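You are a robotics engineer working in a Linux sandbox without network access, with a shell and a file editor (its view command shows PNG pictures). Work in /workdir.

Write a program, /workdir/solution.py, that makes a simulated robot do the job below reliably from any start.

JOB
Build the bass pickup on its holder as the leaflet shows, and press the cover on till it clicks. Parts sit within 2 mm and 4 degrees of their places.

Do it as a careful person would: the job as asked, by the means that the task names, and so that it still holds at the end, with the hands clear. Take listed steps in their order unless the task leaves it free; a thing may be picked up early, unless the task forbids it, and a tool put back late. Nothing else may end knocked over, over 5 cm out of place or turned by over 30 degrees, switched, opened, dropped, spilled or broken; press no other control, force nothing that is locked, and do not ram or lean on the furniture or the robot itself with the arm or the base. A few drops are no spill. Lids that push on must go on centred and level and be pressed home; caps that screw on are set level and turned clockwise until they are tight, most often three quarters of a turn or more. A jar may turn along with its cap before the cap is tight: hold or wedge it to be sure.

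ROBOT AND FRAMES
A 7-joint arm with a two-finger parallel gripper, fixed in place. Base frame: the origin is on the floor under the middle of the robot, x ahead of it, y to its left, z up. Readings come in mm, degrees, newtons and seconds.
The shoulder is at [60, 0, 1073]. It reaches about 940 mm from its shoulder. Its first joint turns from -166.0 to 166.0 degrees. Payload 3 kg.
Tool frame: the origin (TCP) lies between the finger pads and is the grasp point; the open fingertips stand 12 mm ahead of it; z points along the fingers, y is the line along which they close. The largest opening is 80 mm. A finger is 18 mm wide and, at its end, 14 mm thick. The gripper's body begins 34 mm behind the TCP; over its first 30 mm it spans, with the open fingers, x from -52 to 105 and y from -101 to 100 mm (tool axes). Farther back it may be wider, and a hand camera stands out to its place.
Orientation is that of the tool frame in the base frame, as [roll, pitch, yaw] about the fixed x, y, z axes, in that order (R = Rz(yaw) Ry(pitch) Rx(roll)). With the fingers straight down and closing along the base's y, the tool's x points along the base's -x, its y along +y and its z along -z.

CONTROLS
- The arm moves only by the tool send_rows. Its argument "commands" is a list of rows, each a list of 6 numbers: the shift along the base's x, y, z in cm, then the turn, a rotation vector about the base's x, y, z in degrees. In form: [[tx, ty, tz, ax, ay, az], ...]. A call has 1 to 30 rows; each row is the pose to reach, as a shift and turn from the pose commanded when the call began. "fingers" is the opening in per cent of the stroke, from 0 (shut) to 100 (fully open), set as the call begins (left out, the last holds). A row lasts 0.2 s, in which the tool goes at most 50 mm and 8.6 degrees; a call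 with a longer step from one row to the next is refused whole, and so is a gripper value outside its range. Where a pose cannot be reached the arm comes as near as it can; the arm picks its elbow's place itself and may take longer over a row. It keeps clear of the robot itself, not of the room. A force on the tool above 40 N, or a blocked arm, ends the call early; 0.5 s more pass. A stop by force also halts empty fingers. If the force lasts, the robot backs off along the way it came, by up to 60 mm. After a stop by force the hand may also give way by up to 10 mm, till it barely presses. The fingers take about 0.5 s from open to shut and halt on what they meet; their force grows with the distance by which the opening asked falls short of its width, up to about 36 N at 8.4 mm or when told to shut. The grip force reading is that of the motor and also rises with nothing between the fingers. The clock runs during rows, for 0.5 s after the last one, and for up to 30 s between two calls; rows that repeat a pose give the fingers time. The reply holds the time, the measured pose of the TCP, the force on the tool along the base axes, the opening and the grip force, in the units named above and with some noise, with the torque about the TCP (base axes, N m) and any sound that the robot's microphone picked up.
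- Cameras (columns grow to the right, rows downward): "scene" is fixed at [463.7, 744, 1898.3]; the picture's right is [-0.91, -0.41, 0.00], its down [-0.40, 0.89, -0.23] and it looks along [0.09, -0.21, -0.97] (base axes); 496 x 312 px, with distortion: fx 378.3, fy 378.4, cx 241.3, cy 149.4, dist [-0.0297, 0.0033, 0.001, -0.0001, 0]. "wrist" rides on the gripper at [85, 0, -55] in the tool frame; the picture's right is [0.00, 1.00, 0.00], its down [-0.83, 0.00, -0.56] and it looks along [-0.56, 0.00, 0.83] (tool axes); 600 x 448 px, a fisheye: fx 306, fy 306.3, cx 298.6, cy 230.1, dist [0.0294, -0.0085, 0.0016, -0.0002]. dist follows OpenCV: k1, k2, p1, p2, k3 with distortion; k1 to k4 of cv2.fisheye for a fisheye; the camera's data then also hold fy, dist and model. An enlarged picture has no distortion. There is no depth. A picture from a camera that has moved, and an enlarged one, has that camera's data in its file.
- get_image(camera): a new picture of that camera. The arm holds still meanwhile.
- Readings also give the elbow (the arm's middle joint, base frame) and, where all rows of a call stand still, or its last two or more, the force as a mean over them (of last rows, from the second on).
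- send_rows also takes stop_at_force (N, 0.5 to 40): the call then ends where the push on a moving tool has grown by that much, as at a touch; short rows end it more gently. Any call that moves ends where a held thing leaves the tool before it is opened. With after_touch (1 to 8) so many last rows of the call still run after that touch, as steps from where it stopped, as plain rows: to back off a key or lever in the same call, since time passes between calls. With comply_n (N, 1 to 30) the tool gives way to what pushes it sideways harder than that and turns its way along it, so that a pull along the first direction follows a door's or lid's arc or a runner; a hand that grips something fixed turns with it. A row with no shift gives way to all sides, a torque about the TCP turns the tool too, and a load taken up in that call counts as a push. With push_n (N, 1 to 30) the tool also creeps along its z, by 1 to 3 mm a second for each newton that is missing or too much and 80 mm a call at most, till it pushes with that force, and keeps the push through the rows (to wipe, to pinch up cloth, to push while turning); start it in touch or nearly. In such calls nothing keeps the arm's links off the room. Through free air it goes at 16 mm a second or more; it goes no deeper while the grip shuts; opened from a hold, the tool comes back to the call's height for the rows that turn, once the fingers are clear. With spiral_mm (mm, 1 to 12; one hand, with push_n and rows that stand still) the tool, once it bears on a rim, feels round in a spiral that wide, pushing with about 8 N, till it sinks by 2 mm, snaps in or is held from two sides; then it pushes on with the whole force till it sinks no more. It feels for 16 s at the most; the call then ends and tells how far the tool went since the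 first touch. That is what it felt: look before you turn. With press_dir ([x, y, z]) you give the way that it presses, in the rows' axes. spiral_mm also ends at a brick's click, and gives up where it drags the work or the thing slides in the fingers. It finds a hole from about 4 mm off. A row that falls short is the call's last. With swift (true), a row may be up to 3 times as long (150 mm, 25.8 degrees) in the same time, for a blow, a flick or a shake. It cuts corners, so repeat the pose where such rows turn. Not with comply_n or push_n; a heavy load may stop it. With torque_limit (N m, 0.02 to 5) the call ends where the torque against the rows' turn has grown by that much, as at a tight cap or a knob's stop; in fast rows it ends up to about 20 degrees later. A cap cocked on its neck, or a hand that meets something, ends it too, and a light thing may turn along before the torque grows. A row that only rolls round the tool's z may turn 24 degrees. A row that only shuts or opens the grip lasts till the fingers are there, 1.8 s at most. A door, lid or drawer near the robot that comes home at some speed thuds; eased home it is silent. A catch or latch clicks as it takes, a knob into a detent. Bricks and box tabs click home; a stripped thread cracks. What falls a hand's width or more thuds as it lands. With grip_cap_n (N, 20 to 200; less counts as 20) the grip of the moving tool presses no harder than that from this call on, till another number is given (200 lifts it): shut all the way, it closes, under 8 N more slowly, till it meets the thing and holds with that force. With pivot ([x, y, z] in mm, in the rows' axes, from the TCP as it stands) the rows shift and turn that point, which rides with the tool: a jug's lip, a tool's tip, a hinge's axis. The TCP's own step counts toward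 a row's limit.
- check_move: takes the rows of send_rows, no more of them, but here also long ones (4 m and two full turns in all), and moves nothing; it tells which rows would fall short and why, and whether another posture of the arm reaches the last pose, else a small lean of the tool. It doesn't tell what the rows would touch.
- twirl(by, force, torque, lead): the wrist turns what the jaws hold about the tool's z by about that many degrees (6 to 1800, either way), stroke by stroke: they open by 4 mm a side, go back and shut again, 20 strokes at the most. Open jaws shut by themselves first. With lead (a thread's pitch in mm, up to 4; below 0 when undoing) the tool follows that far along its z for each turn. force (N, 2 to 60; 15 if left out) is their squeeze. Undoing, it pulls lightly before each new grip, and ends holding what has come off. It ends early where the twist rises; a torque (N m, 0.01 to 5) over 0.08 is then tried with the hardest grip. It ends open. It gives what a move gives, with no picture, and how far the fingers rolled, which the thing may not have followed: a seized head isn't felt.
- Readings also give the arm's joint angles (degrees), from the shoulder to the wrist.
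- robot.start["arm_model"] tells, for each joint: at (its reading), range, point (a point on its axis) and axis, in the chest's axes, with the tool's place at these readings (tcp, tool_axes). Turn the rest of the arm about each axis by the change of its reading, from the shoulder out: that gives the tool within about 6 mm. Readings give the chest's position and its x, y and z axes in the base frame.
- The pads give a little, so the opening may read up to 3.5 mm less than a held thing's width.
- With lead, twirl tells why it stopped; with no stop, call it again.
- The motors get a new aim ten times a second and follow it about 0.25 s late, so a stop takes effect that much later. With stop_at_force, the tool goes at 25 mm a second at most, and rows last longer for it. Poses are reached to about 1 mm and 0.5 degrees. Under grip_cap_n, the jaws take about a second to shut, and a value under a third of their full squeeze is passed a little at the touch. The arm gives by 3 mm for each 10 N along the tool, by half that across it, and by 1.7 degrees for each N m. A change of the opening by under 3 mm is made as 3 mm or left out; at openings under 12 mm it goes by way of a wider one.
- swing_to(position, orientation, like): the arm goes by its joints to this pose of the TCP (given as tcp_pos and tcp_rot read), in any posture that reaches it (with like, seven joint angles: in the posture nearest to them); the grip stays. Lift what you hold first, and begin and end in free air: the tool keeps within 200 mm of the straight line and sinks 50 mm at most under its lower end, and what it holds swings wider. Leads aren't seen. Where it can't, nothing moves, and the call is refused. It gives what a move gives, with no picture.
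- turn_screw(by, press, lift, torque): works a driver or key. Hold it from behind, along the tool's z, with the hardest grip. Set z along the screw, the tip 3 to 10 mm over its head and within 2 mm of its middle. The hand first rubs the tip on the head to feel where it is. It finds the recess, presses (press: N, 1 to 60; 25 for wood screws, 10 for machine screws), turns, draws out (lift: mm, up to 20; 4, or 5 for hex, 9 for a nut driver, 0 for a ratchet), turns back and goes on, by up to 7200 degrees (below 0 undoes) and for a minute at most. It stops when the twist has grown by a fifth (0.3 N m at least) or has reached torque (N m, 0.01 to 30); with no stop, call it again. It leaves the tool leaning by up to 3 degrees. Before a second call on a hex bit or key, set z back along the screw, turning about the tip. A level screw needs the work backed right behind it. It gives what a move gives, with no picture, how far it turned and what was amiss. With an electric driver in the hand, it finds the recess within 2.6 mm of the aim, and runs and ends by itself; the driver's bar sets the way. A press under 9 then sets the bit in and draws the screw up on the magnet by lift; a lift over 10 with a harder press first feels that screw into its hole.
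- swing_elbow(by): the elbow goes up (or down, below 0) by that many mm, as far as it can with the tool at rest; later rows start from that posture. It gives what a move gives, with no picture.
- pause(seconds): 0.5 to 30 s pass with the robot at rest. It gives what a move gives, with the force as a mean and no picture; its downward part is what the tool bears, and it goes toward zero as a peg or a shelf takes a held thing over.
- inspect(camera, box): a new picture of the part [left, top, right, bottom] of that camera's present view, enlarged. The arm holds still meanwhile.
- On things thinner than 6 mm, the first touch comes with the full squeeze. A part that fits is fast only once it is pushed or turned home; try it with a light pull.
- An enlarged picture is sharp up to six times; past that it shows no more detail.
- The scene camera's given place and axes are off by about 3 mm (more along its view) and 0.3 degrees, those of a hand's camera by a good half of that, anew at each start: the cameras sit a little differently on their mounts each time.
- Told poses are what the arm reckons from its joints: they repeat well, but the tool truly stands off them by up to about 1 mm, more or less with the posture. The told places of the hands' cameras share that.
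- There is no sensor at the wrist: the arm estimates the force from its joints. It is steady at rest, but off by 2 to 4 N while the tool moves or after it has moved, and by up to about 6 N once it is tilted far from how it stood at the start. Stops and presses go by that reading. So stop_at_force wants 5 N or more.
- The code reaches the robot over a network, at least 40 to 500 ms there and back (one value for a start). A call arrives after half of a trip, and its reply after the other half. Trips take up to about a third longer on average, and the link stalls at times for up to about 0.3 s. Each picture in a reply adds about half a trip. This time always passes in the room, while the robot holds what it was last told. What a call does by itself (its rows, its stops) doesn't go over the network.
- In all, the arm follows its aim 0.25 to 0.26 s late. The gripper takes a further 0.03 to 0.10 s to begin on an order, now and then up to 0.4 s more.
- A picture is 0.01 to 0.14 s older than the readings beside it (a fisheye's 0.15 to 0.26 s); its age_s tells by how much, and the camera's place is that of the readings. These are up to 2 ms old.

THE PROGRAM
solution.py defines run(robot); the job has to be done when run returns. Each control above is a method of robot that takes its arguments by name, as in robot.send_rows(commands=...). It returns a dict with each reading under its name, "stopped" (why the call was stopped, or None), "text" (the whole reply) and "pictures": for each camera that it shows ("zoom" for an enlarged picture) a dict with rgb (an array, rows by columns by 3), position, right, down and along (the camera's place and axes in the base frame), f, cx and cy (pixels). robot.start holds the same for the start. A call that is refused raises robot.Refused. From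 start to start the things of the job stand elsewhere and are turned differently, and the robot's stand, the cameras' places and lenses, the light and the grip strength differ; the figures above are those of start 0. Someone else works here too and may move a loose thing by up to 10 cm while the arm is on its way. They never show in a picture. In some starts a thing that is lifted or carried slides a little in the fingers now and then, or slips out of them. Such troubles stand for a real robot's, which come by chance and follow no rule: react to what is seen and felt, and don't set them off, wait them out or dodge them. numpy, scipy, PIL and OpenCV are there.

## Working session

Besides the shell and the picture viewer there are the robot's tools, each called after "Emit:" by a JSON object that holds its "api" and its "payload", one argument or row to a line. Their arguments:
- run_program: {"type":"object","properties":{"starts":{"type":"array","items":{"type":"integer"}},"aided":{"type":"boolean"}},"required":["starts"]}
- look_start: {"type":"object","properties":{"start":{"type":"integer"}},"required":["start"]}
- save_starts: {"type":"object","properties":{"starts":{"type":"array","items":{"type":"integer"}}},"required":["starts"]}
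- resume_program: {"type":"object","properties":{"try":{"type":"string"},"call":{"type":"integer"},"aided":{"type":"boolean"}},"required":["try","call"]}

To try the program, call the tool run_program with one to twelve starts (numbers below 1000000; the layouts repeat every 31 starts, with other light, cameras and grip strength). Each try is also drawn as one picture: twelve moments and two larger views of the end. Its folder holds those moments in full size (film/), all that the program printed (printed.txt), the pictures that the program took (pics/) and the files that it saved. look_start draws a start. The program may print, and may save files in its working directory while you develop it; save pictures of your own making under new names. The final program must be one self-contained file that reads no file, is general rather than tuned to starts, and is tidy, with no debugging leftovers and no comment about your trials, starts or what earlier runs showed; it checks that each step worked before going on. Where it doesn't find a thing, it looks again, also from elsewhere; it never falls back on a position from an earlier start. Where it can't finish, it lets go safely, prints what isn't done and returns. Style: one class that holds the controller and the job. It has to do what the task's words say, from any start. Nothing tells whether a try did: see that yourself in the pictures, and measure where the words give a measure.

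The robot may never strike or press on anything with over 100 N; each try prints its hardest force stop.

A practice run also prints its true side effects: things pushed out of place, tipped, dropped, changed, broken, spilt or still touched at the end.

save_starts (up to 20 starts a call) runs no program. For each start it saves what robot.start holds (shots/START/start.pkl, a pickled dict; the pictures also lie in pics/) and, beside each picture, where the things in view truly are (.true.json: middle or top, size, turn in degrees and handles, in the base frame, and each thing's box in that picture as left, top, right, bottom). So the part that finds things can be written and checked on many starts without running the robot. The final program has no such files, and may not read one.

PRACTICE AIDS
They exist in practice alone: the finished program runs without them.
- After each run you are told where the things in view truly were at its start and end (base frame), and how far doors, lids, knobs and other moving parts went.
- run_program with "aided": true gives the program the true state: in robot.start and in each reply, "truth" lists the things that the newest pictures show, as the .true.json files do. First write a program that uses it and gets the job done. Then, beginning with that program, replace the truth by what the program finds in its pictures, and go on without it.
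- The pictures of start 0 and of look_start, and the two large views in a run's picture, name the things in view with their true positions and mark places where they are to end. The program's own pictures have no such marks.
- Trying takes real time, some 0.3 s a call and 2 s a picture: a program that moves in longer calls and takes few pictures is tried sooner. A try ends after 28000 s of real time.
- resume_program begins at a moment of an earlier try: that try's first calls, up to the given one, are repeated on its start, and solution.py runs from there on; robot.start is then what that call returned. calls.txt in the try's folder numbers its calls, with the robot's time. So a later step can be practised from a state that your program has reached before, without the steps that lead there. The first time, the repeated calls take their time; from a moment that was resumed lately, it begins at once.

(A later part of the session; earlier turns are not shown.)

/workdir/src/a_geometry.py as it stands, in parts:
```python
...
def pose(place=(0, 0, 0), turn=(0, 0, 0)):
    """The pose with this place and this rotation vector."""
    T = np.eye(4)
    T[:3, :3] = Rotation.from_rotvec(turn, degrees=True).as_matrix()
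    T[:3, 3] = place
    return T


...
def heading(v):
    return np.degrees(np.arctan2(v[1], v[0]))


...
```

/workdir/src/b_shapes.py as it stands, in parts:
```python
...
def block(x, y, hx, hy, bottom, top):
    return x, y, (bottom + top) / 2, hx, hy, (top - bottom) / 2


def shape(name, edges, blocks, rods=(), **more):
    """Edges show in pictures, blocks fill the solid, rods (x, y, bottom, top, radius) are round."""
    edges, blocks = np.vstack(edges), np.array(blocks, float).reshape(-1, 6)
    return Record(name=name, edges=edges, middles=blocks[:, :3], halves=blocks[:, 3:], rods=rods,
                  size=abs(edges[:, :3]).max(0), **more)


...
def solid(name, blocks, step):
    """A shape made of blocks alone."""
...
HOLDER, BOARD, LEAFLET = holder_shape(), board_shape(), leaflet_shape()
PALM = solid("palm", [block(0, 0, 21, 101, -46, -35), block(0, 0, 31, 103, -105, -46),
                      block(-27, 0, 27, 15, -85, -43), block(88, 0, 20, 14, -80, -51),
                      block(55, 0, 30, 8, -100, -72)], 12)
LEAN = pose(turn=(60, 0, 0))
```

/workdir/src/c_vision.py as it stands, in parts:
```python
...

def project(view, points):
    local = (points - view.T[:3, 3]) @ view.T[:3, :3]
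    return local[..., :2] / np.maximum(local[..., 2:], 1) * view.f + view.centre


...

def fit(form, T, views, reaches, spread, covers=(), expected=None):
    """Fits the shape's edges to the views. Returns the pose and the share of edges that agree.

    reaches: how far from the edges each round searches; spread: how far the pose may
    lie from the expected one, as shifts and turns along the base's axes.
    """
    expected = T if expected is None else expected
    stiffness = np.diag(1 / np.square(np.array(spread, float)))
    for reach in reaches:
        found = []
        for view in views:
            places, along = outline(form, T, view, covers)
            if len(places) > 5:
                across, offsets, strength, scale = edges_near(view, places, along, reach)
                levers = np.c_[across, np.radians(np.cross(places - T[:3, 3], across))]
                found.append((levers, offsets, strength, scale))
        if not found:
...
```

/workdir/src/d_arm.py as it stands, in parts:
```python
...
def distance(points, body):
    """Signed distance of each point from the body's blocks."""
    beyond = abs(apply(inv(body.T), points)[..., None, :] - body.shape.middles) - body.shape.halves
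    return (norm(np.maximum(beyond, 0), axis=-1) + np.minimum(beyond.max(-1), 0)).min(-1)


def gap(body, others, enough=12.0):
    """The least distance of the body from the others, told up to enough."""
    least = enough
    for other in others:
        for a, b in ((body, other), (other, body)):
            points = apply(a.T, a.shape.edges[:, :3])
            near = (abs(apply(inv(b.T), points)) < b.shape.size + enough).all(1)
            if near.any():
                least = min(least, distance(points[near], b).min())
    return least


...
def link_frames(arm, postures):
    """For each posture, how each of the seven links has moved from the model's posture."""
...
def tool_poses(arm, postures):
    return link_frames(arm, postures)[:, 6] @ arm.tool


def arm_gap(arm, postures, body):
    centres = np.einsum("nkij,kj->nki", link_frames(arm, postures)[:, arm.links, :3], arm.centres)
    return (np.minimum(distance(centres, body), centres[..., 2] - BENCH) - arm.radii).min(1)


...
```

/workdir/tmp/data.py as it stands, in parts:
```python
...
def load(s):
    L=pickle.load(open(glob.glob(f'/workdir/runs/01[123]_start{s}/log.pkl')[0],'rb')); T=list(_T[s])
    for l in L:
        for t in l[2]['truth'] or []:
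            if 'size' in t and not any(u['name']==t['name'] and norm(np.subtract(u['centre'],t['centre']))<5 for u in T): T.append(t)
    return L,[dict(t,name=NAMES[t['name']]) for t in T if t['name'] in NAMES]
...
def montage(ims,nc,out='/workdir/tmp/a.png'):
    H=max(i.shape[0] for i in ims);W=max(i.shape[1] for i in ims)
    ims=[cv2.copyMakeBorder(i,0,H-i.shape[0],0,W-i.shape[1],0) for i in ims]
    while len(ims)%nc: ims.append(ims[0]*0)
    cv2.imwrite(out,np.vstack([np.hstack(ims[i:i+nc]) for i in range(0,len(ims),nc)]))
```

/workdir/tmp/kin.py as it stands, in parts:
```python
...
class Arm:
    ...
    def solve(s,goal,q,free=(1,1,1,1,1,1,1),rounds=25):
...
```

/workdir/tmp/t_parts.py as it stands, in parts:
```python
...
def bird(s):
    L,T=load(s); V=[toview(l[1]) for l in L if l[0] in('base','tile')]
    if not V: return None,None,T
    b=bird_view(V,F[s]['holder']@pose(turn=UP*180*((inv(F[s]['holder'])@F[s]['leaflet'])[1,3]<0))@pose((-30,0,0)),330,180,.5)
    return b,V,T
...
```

```bash
cd /workdir && cat tmp/dev.py tmp/mk.py tmp/truths.py; ls runs | head -30; ls runs/014*; ls start0/pics; ls shots | head -40 | tr '\n' ' '
```

```text
import numpy as np, time, pickle
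from scipy.spatial.transform import Rotation as Rot
def rot_of(r): return Rot.from_euler('xyz',r['tcp_rot'],degrees=True).as_matrix()
def down(yaw,pitch=0,roll=0):
    # tool x points to heading yaw; pitch about tool y
    R=Rot.from_euler('z',yaw,degrees=True).as_matrix()@np.diag([1.,-1,-1])
    return R@Rot.from_euler('yx',[pitch,roll],degrees=True).as_matrix()
class Dev:
    def __init__(s,robot):
        s.r=robot; s.last=robot.start; s.p=np.array(s.last['tcp_pos']); s.R=rot_of(s.last); s.log=[]
    def go(s,p,R=None,step=45,**kw):
        p=np.array(p,float); R=s.R if R is None else R
        d=p-s.p; rv=Rot.from_matrix(R@s.R.T).as_rotvec(degrees=True)
        n=int(max(1,np.ceil(np.linalg.norm(d)/step),np.ceil(np.linalg.norm(rv)/8)))
        rows=[[*(d*k/n/10),*(rv*k/n)] for k in range(1,n+1)]
        t=time.time()
        s.last=s.r.send_rows(commands=[[float(v) for v in r] for r in rows],**kw)
        s.p=p; s.R=R
        l=s.last
        if getattr(s,'loud',0): print('go',p.round(1),'->',l['tcp_pos'],l['tcp_rot'],l['force'],l['grip_width'],l['stopped'],l['joint angles'],list(l.get('pictures',{})),round(time.time()-t,1))
        return s.last
    def zoom(s,P,half,name):
        # zoom on world point P; half = half width in wrist px
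        c=s.cam()
        v=np.array(P)-c[0]; v=c[1].T@v
        th=np.arctan2(np.hypot(v[0],v[1]),v[2]); td=th*(1+0.0294*th**2-0.0085*th**4)
        u=np.array([298.6,230.1])+306*td*v[:2]/np.hypot(v[0],v[1])
        box=[u[0]-half,u[1]-half*.747,u[0]+half,u[1]+half*.747]
        t=time.time()
        r=s.r.inspect(camera='wrist',box=[int(round(b)) for b in np.clip(box,0,[600,448,600,448])])
        z=r["pictures"]["zoom"]
        s.log.append((name,z,{k:r.get(k) for k in ['tcp_pos','tcp_rot','truth','grip_width']})); pickle.dump(s.log,open('log.pkl','wb'))
        return z
    def cam(s):
        R=rot_of(s.last); p=np.array(s.last['tcp_pos'])
        C=np.array([[0,1,0],[-.827,0,-.562],[-.562,0,.827]]).T
        return p+R@np.array([85,0,-55.]),R@C
    def view(s,P,yaw,dist,pitch=0,off=0):
        R=down(yaw,pitch); a=np.radians(34.2+off); d=R@np.array([-np.sin(a),0,np.cos(a)])
        return np.array(P)-d*dist-R@np.array([85,0,-55.]),R
import sys,cv2,numpy as np
# mk.py out ncols scale files...
out=sys.argv[1]; nc=int(sys.argv[2]); sc=float(sys.argv[3])
ims=[]
for f in sys.argv[4:]:
    im=cv2.imread(f); im=cv2.resize(im,None,fx=sc,fy=sc,interpolation=cv2.INTER_CUBIC if sc>1 else cv2.INTER_AREA)
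    cv2.putText(im,f.split('/')[-1][:-4],(3,14),0,0.5,(0,0,255),1)
    ims.append(im)
H=max(i.shape[0] for i in ims);W=max(i.shape[1] for i in ims)
ims=[cv2.copyMakeBorder(i,0,H-i.shape[0],0,W-i.shape[1],0) for i in ims]
while len(ims)%nc: ims.append(ims[0]*0)
cv2.imwrite(out,np.vstack([np.hstack(ims[i:i+nc]) for i in range(0,len(ims),nc)]))
import json,os,pickle,numpy as np
def truths():
    out={}
    for s in sorted(int(x) for x in os.listdir('/workdir/shots')):
        T=out.setdefault(s%31,[])
        for c in ['scene','wrist']:
            f=f'/workdir/shots/{s}/pics/000_{c}.true.json'
            if os.path.exists(f):
                for t in json.load(open(f))['things']:
                    if 'size' in t and not any(u['name']==t['name'] and np.linalg.norm(np.subtract(u['centre'],t['centre']))<5 for u in T): T.append(t)
    return out
if __name__=='__main__':
  for s,T in truths().items():
    o=[]
    for t in T:
        if t['name'] in('pickup baseplate','bar magnet','wound coil','pole piece','pickup cover'):
            v=np.array(t['centre'][:2])-[60,0]; r=np.hypot(*v)
            if r>760: o.append(f"{t['name']} r={r:.0f} rel={(t['yaw']-np.degrees(np.arctan2(v[1],v[0]))+90)%180-90:.0f}")
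    print(s,o)
002_start1
004_start4
005_start10
006_start29
007_start10
008_start10
009_start13
009_start41
009_start44
009_start48
009_start49
009_start53
009_start54
009_start55
010_start0
010_start10
011_start0
011_start1
011_start10
011_start11
011_start2
011_start3
011_start4
011_start5
011_start6
011_start7
011_start8
011_start9
012_start12
012_start13
calls.txt
film
film.png
pics
printed.txt
solution.py
000_scene.json
000_scene.png
000_wrist.json
000_wrist.png
0 1 10 11 12 13 14 15 16 17 18 19 2 20 21 22 23 24 25 26 27 28 29 3 30 31 32 33 34 35 36 37 38 4 44 5 6 7 8 9 
```

View /workdir/start0/pics/000_scene.png

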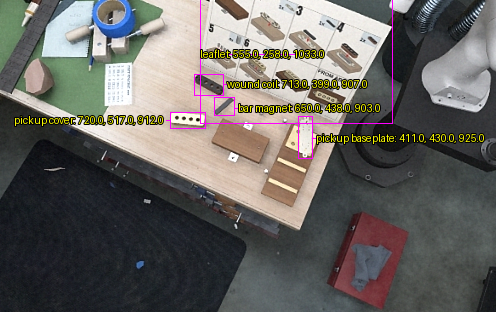

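View /workdir/start0/pics/000_wrist.png

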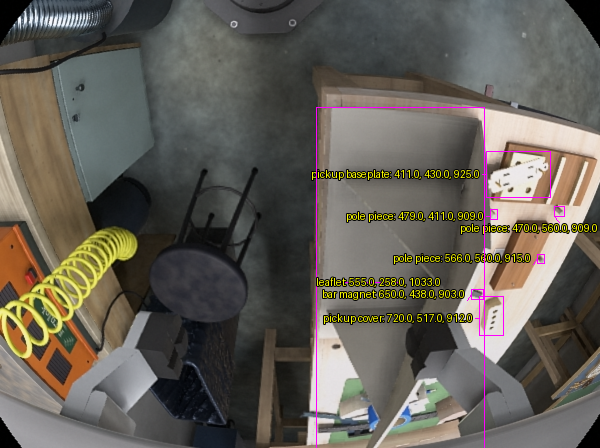

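```bash
cd /workdir && cat runs/012_start12/solution.py; cat shots/0/pics/000_wrist.true.json | head -c 3000; echo; cat start0/pics/000_wrist.json; python -c "
import pickle
s=pickle.load(open('shots/0/start.pkl','rb')); print(s.keys()); print(s['text']); print({k:(v if k!='rgb' else v.shape) for k,v in s['pictures']['wrist'].items()}); print(s['arm_model'])"
```

```text
import sys,os,time; sys.path.insert(0,'/workdir/tmp')
from dev import *
from kin import *
from truths import truths
def run(robot):
    t0=time.time()
    s=int(os.getcwd().split('start')[-1]) if 'start' in os.getcwd() else None
    d=Dev(robot); A=Arm(robot.start); log=[]
    d.go([*d.p[:2],1310])
    sc=robot.start['pictures']['scene']; aim=np.array(sc['position'])+np.array(sc['along'])*(900-sc['position'][2])/sc['along'][2]
    def above(P,z):
        v=P[:2]-[60,0]; az=np.degrees(np.arctan2(v[1],v[0])); G=[]
        for h in range(-180,180,15):
            T=np.eye(4); T[:3,:3]=down(az+h,20); T[:3,3]=[P[0],P[1],z]-T[:3,:3]@[85,0,-55]; G.append(T)
        G=np.array(G); q,e=A.postures(G,(0,))
        ok=(e<.5)&(q>A.limits[:,0]+4).all(1)&(q<A.limits[:,1]-4).all(1)&(q[:,3]>40)
        c=np.abs(q-d.last['joint angles'])@[0,0,0,0,0,0,1]+1e4*~ok; k=c.argmin()
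        if not ok[k]: print(P.round(),np.hypot(*v).round(),ok.sum(),q[k].round(),e[k].round(1),G[k][:3,3].round())
        if not ok[k]: return False
        d.last=robot.swing_to(position=G[k][:3,3].tolist(),orientation=Rot.from_matrix(G[k][:3,:3]).as_euler('xyz',degrees=True).tolist(),like=q[k].tolist())
        d.last=robot.pause(seconds=.5)
        return True
    def box(P):
        c=d.cam(); v=(P-c[0])@c[1]; r=np.hypot(v[:,0],v[:,1]); th=np.arctan2(r,v[:,2]); u=np.array([298.6,230.1])+306*(th*(1+.0294*th**2)/r)[:,None]*v[:,:2]
        return [int(x) for x in np.clip(np.r_[u.min(0),u.max(0)],0,[600,448,600,448])]
    def shot(name,b,cam='wrist'):
        try: r=robot.inspect(camera=cam,box=b); z=r['pictures']['zoom']
        except robot.Refused as e: print('refused',b,e); return
        log.append((name,z,{**{k:v for k,v in d.last.items() if k not in('pictures','text')},'truth':r.get('truth')}))
    if above(aim,1390) or above(aim-unit((aim-[60,0,0])*[1,1,0])*100,1390):
        shot('wide',[110,0,490,330]); log.append(('raw',robot.get_image(camera='wrist')['pictures']['wrist'],log[-1][2]))
    L=[t for t in truths()[s%31]+(log[-1][2]['truth'] or []) if t['name']=='leaflet']
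    if L:
        F=pose([*L[0]['centre'][:2],900],[0,0,L[0]['yaw']-180])
        if above(apply(F,np.array([20,235,0.])),1350):
            shot('base',[130,0,470,330])
            for x in (-170,20,210):
                b=box(apply(F,np.array([[x,240,0.]]))); shot('tile',[int(v) for v in np.clip(np.add(b,[-100,-100,100,100]),0,[600,448,600,448])])
    pickle.dump(log,open('log.pkl','wb'))
{"time_s": 0.0, "things": [{"name": "pickup baseplate", "centre": [411.0, 430.0, 925.0], "size": [116.0, 33.0, 16.0], "yaw": -70.0, "tilt": 0, "foot_top_z": [917.0, 933.0], "box": [486, 151, 550, 197]}, {"name": "bar magnet", "centre": [650.0, 438.0, 903.0], "size": [64.0, 12.0, 6.0], "yaw": -113.0, "tilt": 0, "foot_top_z": [900.0, 906.0], "box": [471, 289, 483, 299]}, {"name": "wound coil", "centre": [713.0, 399.0, 907.0], "size": [86.0, 25.0, 14.0], "yaw": -5.0, "tilt": 0, "foot_top_z": [900.0, 914.0]}, {"name": "pole piece", "centre": [566.0, 560.0, 915.0], "size": [10.0, 10.0, 19.0], "yaw": -12.0, "tilt": 0, "foot_top_z": [906.0, 925.0], "box": [537, 254, 544, 263]}, {"name": "pole piece", "centre": [479.0, 411.0, 909.0], "size": [10.0, 10.0, 19.0], "yaw": 117.0, "tilt": 0, "foot_top_z": [900.0, 919.0], "box": [490, 209, 497, 219]}, {"name": "pole piece", "centre": [470.0, 560.0, 909.0], "size": [10.0, 10.0, 19.0], "yaw": -60.0, "tilt": 0, "foot_top_z": [900.0, 919.0], "box": [554, 206, 564, 216]}, {"name": "pickup cover", "centre": [720.0, 517.0, 912.0], "size": [92.0, 31.0, 23.0], "yaw": 18.0, "tilt": 0, "foot_top_z": [900.0, 923.0], "box": [479, 296, 503, 335]}, {"name": "leaflet", "centre": [555.0, 258.0, 1033.0], "size": [420.0, 193.0, 265.0], "yaw": 180.0, "tilt": 0, "foot_top_z": [900.0, 1165.0], "box": [316, 107, 484, 455]}]}
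{"position": [275.1, 123.4, 1255.7], "right": [0.0003, 1.0, 0.0008], "down": [0.8271, -0.0007, 0.5621], "along": [0.5621, 0.0005, -0.8271], "f": 306.0, "cx": 298.6, "cy": 230.1, "fy": 306.3, "dist": [0.0294, -0.0085, 0.0016, -0.0002], "model": "fisheye", "age_s": 0.206}dict_keys(['stopped', 'text', 'time_s', 'tcp_pos', 'tcp_rot', 'force', 'ft_torque', 'grip_width', 'grip_force', 'joint angles', 'elbow', 'chest position', 'chest axes', 'pictures', 'arm_model'])
time_s: 0.0
tcp_pos: [359.9, 124.2, 1200.6]
tcp_rot: [-180.0, 0.0, -179.9]
force: [0.0, 0.0, 0.0]
ft_torque: [0.0, 0.0, 0.0]
grip_width: 79.9
grip_force: 0.1
joint angles: [15.9, -42.8, 4.6, 138.0, 3.2, 84.8, 18.9]
elbow: [-90.3, -36.0, 1360.9]
chest position: [-0.1, 0.0, 1072.9]
chest axes: [[1.0, 0.0, 0.0], [0.0, 1.0, 0.0], [0.0, 0.0, 1.0]]
{'position': array([ 275.1,  123.4, 1255.7]), 'right': array([3.e-04, 1.e+00, 8.e-04]), 'down': array([ 8.271e-01, -7.000e-04,  5.621e-01]), 'along': array([ 5.621e-01,  5.000e-04, -8.271e-01]), 'f': 306.0, 'cx': 298.6, 'cy': 230.1, 'fy': 306.3, 'dist': array([ 0.0294, -0.0085,  0.0016, -0.0002]), 'model': 'fisheye', 'age_s': 0.206, 'rgb': (448, 600, 3)}
{'at': [15.91, -42.84, 4.63, 138.0, 3.17, 84.76, 18.94], 'range': [[-164.0, 164.0], [-99.0, 99.0], [-164.0, 164.0], [6.0, 174.0], [-164.0, 164.0], [-33.0, 179.0], [-209.0, 119.0]], 'point': [[60.0, 0.0, 0.0], [60.0, 0.0, 0.0], [-146.6, -58.9, 231.7], [-90.5, -36.0, 287.6], [276.7, 95.4, 334.5], [276.7, 95.4, 334.5], [359.8, 124.1, 227.5]], 'axis': [[0.0, 0.0, 1.0], [-0.2742, 0.9617, 0.0], [-0.6539, -0.1864, 0.7332], [-0.3303, 0.9423, -0.0549], [0.9414, 0.3246, -0.0914], [-0.326, 0.9454, 0.0001], [-0.0002, 0.0, -1.0]], 'slides': [False, False, False, False, False, False, False], 'tcp': [359.8, 124.1, 127.5], 'tool_axes': [[-1.0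, -0.0014, 0.0002], [-0.0014, 1.0, 0.0], [-0.0002, 0.0, -1.0]]}
```

```bash
cd /workdir/tmp && cat > m1.py <<'E'
from t_parts import *
ims=[]
for s in map(int,sys.argv[1:]):
    b,V,T=bird(s); im=cv2.resize(np.clip(b.rgb,0,255).astype('u1')[:,:,::-1],None,fx=.6,fy=.6,interpolation=cv2.INTER_AREA)[30:-30]
    im=np.ascontiguousarray(im); cv2.putText(im,str(s),(5,25),0,.9,(0,0,255),2); ims.append(im)
montage(ims,2)
E
python m1.py 0 2 7 8 12 17 24 27
```

```text
(no output)
```

View /workdir/tmp/a.png

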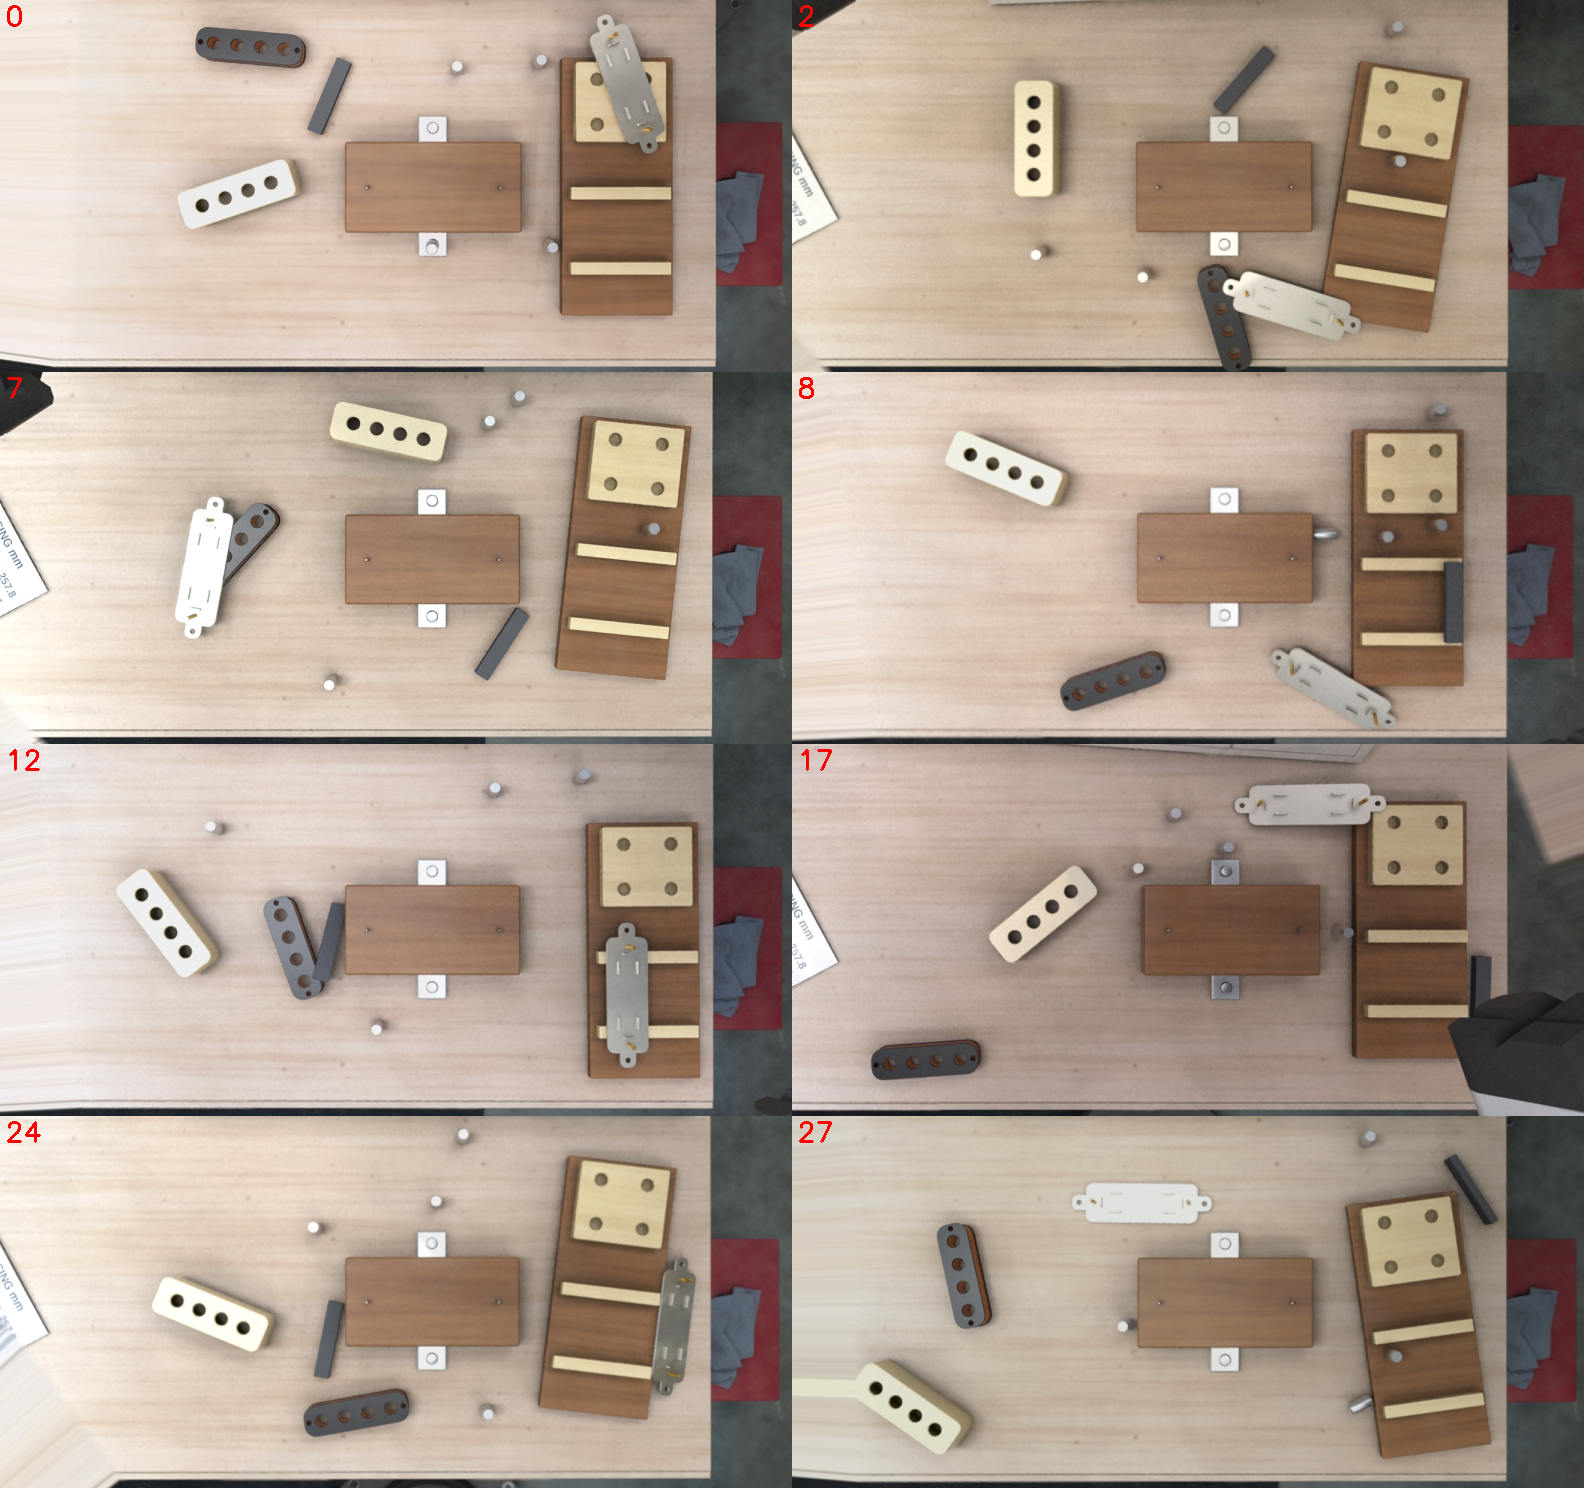

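```bash
cd /workdir && python - <<'E'
import re
p='src/b_shapes.py'; s=open(p).read()
old=s[s.index('PALM = solid('):s.index('LEAN = ')]
new='''PALM = solid("palm", [block(0, 0, 21, 101, -46, -35), block(0, 0, 31, 103, -105, -46),
                      block(-27, 0, 27, 15, -85, -43)], 12)
CAMERA = solid("camera", [block(83, 0, 15, 14, -80, -51), block(103, 0, 5, 14, -80, -60),
                          block(55, 0, 30, 8, -100, -72)], 12)
'''
s=s.replace(old,new); open(p,'w').write(s)

p='src/c_vision.py'; s=open(p).read()
s=s.replace('''def fit(form, T, views, reaches, spread, covers=(), expected=None):''','''def fit(form, T, views, reaches, spread, covers=(), expected=None, frame=np.eye(4)):''')
s=s.replace('''lie from the expected one, as shifts and turns along the base's axes.''','''lie from the expected one, as shifts and turns along the frame's axes.''')
s=s.replace('''    stiffness = np.diag(1 / np.square(np.array(spread, float)))
''','''    axes = np.kron(np.eye(2), frame[:3, :3]) / spread
    stiffness = axes @ axes.T
''')
s=s.replace('''def project(view, points):''','''def camera_pose(picture):
    axes = np.transpose([picture["right"], picture["down"], picture["along"]])
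    return pose(picture["position"], Rotation.from_matrix(axes).as_rotvec(degrees=True))


def project(view, points):''')
open(p,'w').write(s)

p='src/d_arm.py'; s=open(p).read()
s=s[:s.index('def arm_gap(')]+'''def arm_gap(arm, postures, bodies):
    centres = np.einsum("nkij,kj->nki", link_frames(arm, postures)[:, arm.links, :3], arm.centres)
    distances = [centres[..., 2] - BENCH] + [distance(centres, body) for body in bodies]
    return (np.min(distances, 0) - arm.radii).min(1)


def follow(arm, postures, goals, keep_swivel=False):
    """The postures in which the arm comes from the given ones to the tool poses, and which hold."""
    postures, goals = np.array(postures, float), np.asarray(goals)
    for _ in range(20):
        frames = link_frames(arm, postures)
        tools = frames[:, 6] @ arm.tool
        turns = Rotation.from_matrix(goals[:, :3, :3] @ tools[:, :3, :3].transpose(0, 2, 1)).as_rotvec()
        errors = np.c_[(goals - tools)[:, :3, 3] / 300, turns]
        if abs(errors).max() < 1e-4:
            break
        axes = np.einsum("nkij,kj->nki", frames[..., :3, :3], arm.axes)
        points = np.einsum("nkij,kj->nki", frames[..., :3, :3], arm.points) + frames[..., :3, 3]
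        effects = np.concatenate([np.cross(axes, tools[:, None, :3, 3] - points) / 300, axes], 2)
        effects[:, 2] *= not keep_swivel
        damping = np.eye(6) * (1e-4 + 0.05 * (errors ** 2).sum(1))[:, None, None]
        pulls = np.linalg.solve(effects.transpose(0, 2, 1) @ effects + damping, errors[..., None])
        steps = (effects @ pulls)[..., 0]
        postures += np.degrees(steps / np.maximum(1, 2 * abs(steps).max(1, keepdims=True)))
        postures[:, 3] = np.maximum(postures[:, 3], 30)
    if keep_swivel:
        centre = arm.limits[6].mean()
        postures[:, 6] = (postures[:, 6] - centre + 180) % 360 - 180 + centre
    free = (postures > arm.limits[:, 0] + LIMIT_MARGIN) & (postures < arm.limits[:, 1] - LIMIT_MARGIN)
    return postures, free.all(1) & (norm(errors, axis=1) < 1e-3) & (postures[:, 3] > STRAIGHTEST_ELBOW)


def postures_for(arm, goals, swivel):
    """Elbow-up postures for the tool poses with the third joint at swivel, and which of them hold."""
    postures = np.add([0, 30, 0, 85, 0, 70, 0], np.outer(swivel, [-0.45, 0, 1, 0, -0.3, 0, 0]))
    postures[:, 0] += heading((goals[:, :3, 3] - arm.points[0]).T)
    postures[:, 6] = heading((goals[:, :3, :1] * tool_poses(arm, postures)[:, :3, :2]).sum(1).T)
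    return follow(arm, postures, goals, keep_swivel=True)


STRAIGHTEST_ELBOW = 40
LIMIT_MARGIN = np.array([6, 6, 6, 6, 8, 6, 14])
SWIVELS = np.array([0, -20, 20, -40, 40, -55, 55, -68, 68, -78, 78, -87, 87])
DOWN = pose(turn=(180, 0, 0))


'''
s=s.replace('''    for other in others:
        for a, b in''','''    for other in others:
        if norm(body.T[:3, 3] - other.T[:3, 3]) > norm(body.shape.size) + norm(other.shape.size) + enough:
            continue
        for a, b in''')
open(p,'w').write(s)
E
cat runs/014*/printed.txt | head -30; cat runs/014*/calls.txt | head; sed -n 1,60p tmp/t8.py
```

```text
rows [ 0.  0. 60.  0.  0.  0.] 2 err [ 0.  -0.4 -0.1  0.   0.   0. ] q [ 68.  -5.   1. 100.   0.  84.  69.] sim [ 1.  0. -1. -0. -0.  0. -0.] [-1.8, -0.7, -0.8] None 1.0 1.0
swing [ True] [ 88.  10. -35.  89.   5.  83.  12.] [-1.7  -0.11  2.   -0.08 -0.38  0.26  0.11] [-0.1  -0.1  -0.3  -0.21  0.09  0.2 ] 3.3 2.1
swing [ True] [ 132.   57.  -75.  103.   74.   32. -200.] [-1.33 -4.2   3.5   0.55 -4.7  -3.62  1.57] [-0.3  -0.5  -0.7   0.22  0.11 -0.11] 9.2 4.8
rows [0. 0. 0. 0. 0. 0.] 3 err [0.2 0.  0.  0.  0.  0. ] q [ 131.   53.  -72.  104.   69.   28. -199.] sim [ 0.  0.  0.  0.  0.  0. -0.] [-1.4, -1.4, -0.8] None 10.5 1.8
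rows [  0.   0. -30.   0.   0.   0.] 3 err [0.1 0.6 0.4 0.  0.  0. ] q [ 129.   54.  -67.  104.   71.   25. -201.] sim [ 0.  1. -1. -0.  1.  1. -0.] [-1.7, -1.9, -0.3] None 11.8 1.2
rows [  0.   0. -30.   0.   0.   0.] 10 err [ 0.6 -0.2  0.4  0.   0.   0. ] q [ 127.   56.  -64.  104.   75.   23. -203.] sim [-0. -0.  0.  0. -0. -0.  0.] [-1.6, -0.1, 0.9] None 14.5 2.4
rows [ 0.  0. 60.  0.  0.  0.] 2 err [-0.5  -0.2   0.2  -0.08  0.06  0.1 ] q [ 131.   53.  -71.  104.   68.   28. -199.] sim [-0.  0.  0. -0.  0. -0.  0.] [-2.1, -0.2, -1.5] None 15.7 1.6
rows [  60. -200.    0.    0.    0.  -40.] 6 err [-0.4  -0.1   0.2   0.12 -0.05  0.16] q [ 94.   2. -35. 130. -58.  34. -85.] sim [ 53.  63. -56.  -0. 118.   2. -80.] [-0.8, 1.2, -0.5] None 19.6 3.6
swing [ True] [ 46.   4.   0. 120.  -0.  56.  46.] [ 8.37  0.14 -8.6  -0.21  0.9   0.27 -0.53] [ 0.5 -0.3  0.6  0.   0.2 -0.2] 23.6 3.9
rows [0.1 0.  0.  0.  0.  0. ] 1 err [-0.2 -0.1 -0.4 -0.1  0.   0.2] q [ 54.   4.  -9. 119.   1.  56.  45.] sim [-0.  0. -0. -0.  0.  0.  0.] [-1.4, -0.2, -1.4] None 24.5 0.8
rows [0.2 0.  0.  0.  0.  0. ] 1 err [-0.2  0.1  0.1  0.   0.   0. ] q [ 54.   4.  -9. 119.   1.  56.  45.] sim [-0.  0. -0. -0. -0.  0. -0.] [-1.3, -0.1, -1.2] None 25.4 0.8
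rows [0.  0.3 0.  0.  0.  0. ] 1 err [ 0.  -0.3  0.   0.   0.   0. ] q [ 54.   4.  -9. 119.   1.  56.  45.] sim [ 0.  0.  0. -0.  0.  0.  0.] [-1.3, -0.2, -1.3] None 26.4 1.2
rows [-0.5  0.   0.   0.   0.   0. ] 1 err [0.3 1.3 0.1 0.  0.  0. ] q [ 54.   4.  -9. 119.   1.  56.  45.] sim [-0. -0.  0.  0. -0. -0. -0.] [-1.2, -0.4, -1.6] None 27.3 0.7
rows [ 0.   0.  -0.3  0.   0.   0. ] 1 err [ 0.  -0.1  0.3  0.   0.   0. ] q [ 54.   4.  -9. 119.   1.  56.  45.] sim [-0.  0.  0. -0.  0. -0. -0.] [-1.4, -0.4, -1.5] None 28.2 0.8
rows [0. 0. 1. 0. 0. 0.] 1 err [ 0.  0. -1.  0.  0.  0.] q [ 54.   4.  -9. 119.   1.  56.  45.] sim [ 0. -0. -0. -0. -0.  0.  0.] [-1.3, -0.5, -1.5] None 29.1 0.7
rows [ 0. -1.  0.  0.  0.  0.] 1 err [-0.9 -0.5 -0.1  0.  -0.1  0. ] q [ 54.   4.  -9. 120.   1.  56.  45.] sim [ 0.  0. -0. -0.  0.  0. -0.] [0.0, 0.7, -1.6] None 30.1 0.8
rows [2. 2. 0. 0. 0. 0.] 1 err [ 0.7 -0.2  0.  -0.   0.1 -0. ] q [ 54.   5.  -9. 119.   1.  57.  45.] sim [ 0. -0. -0.  0. -0. -0.  0.] [0.4, -0.7, -0.5] None 31.0 0.8
rows [0.  0.  0.  0.  0.  0.3] 1 err [-0.1  0.   0.1  0.   0.   0.2] q [ 54.   5.  -8. 119.   1.  57.  44.] sim [-0.  0. -0. -0. -0.  0.  0.] [0.4, -0.7, -0.7] None 31.9 1.4
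rows [0.  0.  0.  0.3 0.  0. ] 1 err [ 0.   0.   0.  -0.3  0.   0. ] q [ 54.   5.  -8. 119.   1.  57.  45.] sim [-0. -0. -0.  0.  0. -0. -0.] [0.4, -0.8, -0.9] None 32.8 0.9
rows [30.  0.  0.  0.  0.  0.] 1 err [ 0.1  0.   0.7  0.5  0.  -0. ] q [ 52.   8.  -9. 114.   2.  57.  42.] sim [ 0.  0. -0. -0. -0.  0.  0.] [-1.8, 0.5, -1.3] None 33.8 0.9
rows [0. 0. 0. 0. 0. 0.] 1 err [-0.3 -0.1 -0.4  0.   0.   0. ] q [ 52.   8.  -9. 115.   2.  57.  42.] sim [ 0.  0.  0. -0.  0.  0.  0.] [-2.1, 0.2, -1.0] None 34.7 0.8
rows [-30.   0.   0.   0.   0.   0.] 1 err [0.2 0.1 0.5 0.  0.  0. ] q [ 54.   4.  -8. 119.   1.  56.  44.] sim [ 0. -0. -0.  0.  0. -0. -0.] [0.6, -0.1, -0.7] None 36.0 1.1
rows [0. 0. 0. 0. 0. 0.] 1 err [ 0.   0.1 -0.1  0.   0.   0. ] q [ 54.   4.  -8. 119.   1.  56.  44.] sim [ 0.  0.  0.  0. -0.  0.  0.] [0.6, 0.0, -0.7] None 36.9 1.5
rows [-100.  100.    0.    0.    0.   90.] 12 err [-0.3   0.   -0.4   0.   -0.47 -0.1 ] q [ 56.   8.   4. 115.  -0.  57. -30.] sim [ 2.  0. -2. -0.  0.  1. -0.] [-0.5, -1.3, 0.4] None 40.1 2.8
rows [   0.    0. -110.    0.    0.    0.] 4 err [ 0.1  0.4  0.3 -0.   0.  -0.1] q [ 58.  17.   2. 120.  -0.  43. -30.] sim [-2.  0.  2. -0. -1.  0.  1.] [-1.7, -0.5, -0.2] None 41.6 1.4
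rows [  0.   0. -14.   0.   0.   0.] 14 err [-0.2 -0.1  5.4  0.   0.   0. ] q [ 58.  18.   2. 120.  -1.  42. -30.] sim [ 0.  1. -0.  0.  0. -1. -0.] [-1.0, 0.0, 0.4] stopped in row 12: the force on the tool changed by as much as was asked; the commanded pose now lies on the row's line, as far along as the tool got 44.7 4.5
[351.5, 501.6, 912.4] time_s: 44.7
tcp_pos: [351.5, 501.6, 912.4]
tcp_rot: [179.9, 0.1, -89.7]
force: [-1.0, 0.0, 0.4]
1 1.0 s send_rows
2 3.3 s swing_to
3 9.2 s swing_to
4 10.5 s send_rows
5 11.8 s send_rows
6 14.5 s send_rows
7 15.7 s send_rows
8 19.6 s send_rows
9 23.6 s swing_to
10 24.5 s send_rows
from t6 import *
def one(a):
    s,name=a; rng=np.random.default_rng(0)
    L,T=load(s); arm=arm_model(pickle.load(open(f'/workdir/shots/{s}/start.pkl','rb'))); leaf=thing(LEAFLET,F[s]['leaflet'])
    t=[t for t in T if t['name']==name][0]
    f=FORM[t['name']]; P=pose((*t['centre'][:2],t['foot_top_z'][0]),UP*t['yaw']); v=apply(inv(P),np.array([60,0,0.])); sx,sy=np.sign(v[:2]); az=heading(P[:2,3]-[60,0])
    o=f"\n{s} {t['name'][:5]} r={norm(v[:2]):.0f} rel={np.degrees(np.arctan(abs(v[1]/v[0]))):.0f}"
    hand=np.vstack([PALM.edges[:,:3]]); fing=fingers_shape(0).edges[:,:3]
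    for lab,tip in (('hook',(sx*(f.size[0]-8),-sy*(f.size[1]+3),f.size[2]-4)),('mid',(sx*(f.size[0]-8),0,f.size[2]))):
        mu=np.array([0,30,0,-50.]); sd=np.array([60,25,15,50.])
        for it in range(5):
            X=mu+sd*rng.normal(size=(400,4)); G=np.array([pose((0,0,0),UP*(a+az))@DOWN@pose(turn=LEFT*p)@pose(turn=AHEAD*r) for a,p,r,_ in X])
            low=fing[(G[:,2,:3]@fing.T).argmin(1)]; G[:,:3,3]=apply(P,np.array(tip))-np.einsum('nij,nj->ni',G[:,:3,:3],low)
            q,ok=postures_for(arm,G,X[:,3]); g=np.where(ok&((G[:,2,:3]@hand.T).min(1)+G[:,2,3]>905),arm_gap(arm,q,leaf),-999); k=np.argsort(-g)[:25]; mu=X[k].mean(0); sd=X[k].std(0)*1.2
        k=k[0]; c=np.einsum("nkij,kj->nki", link_frames(arm, q[k])[:, arm.links, :3], arm.centres)[0]; b=(np.minimum(distance(c,leaf),c[:,2]-900)-arm.radii)
        o+=f' | {lab} {g[k]:.0f} {X[k].round()} q4={q[k,3]:.0f} ball{b.argmin()} {apply(inv(leaf.T),c[b.argmin()]).round()}'
    return o
if __name__=='__main__': print(''.join(Pool(2).map(one,[(6,'cover'),(11,'cover'),(12,'cover'),(19,'coil'),(25,'coil'),(27,'cover')])))
```

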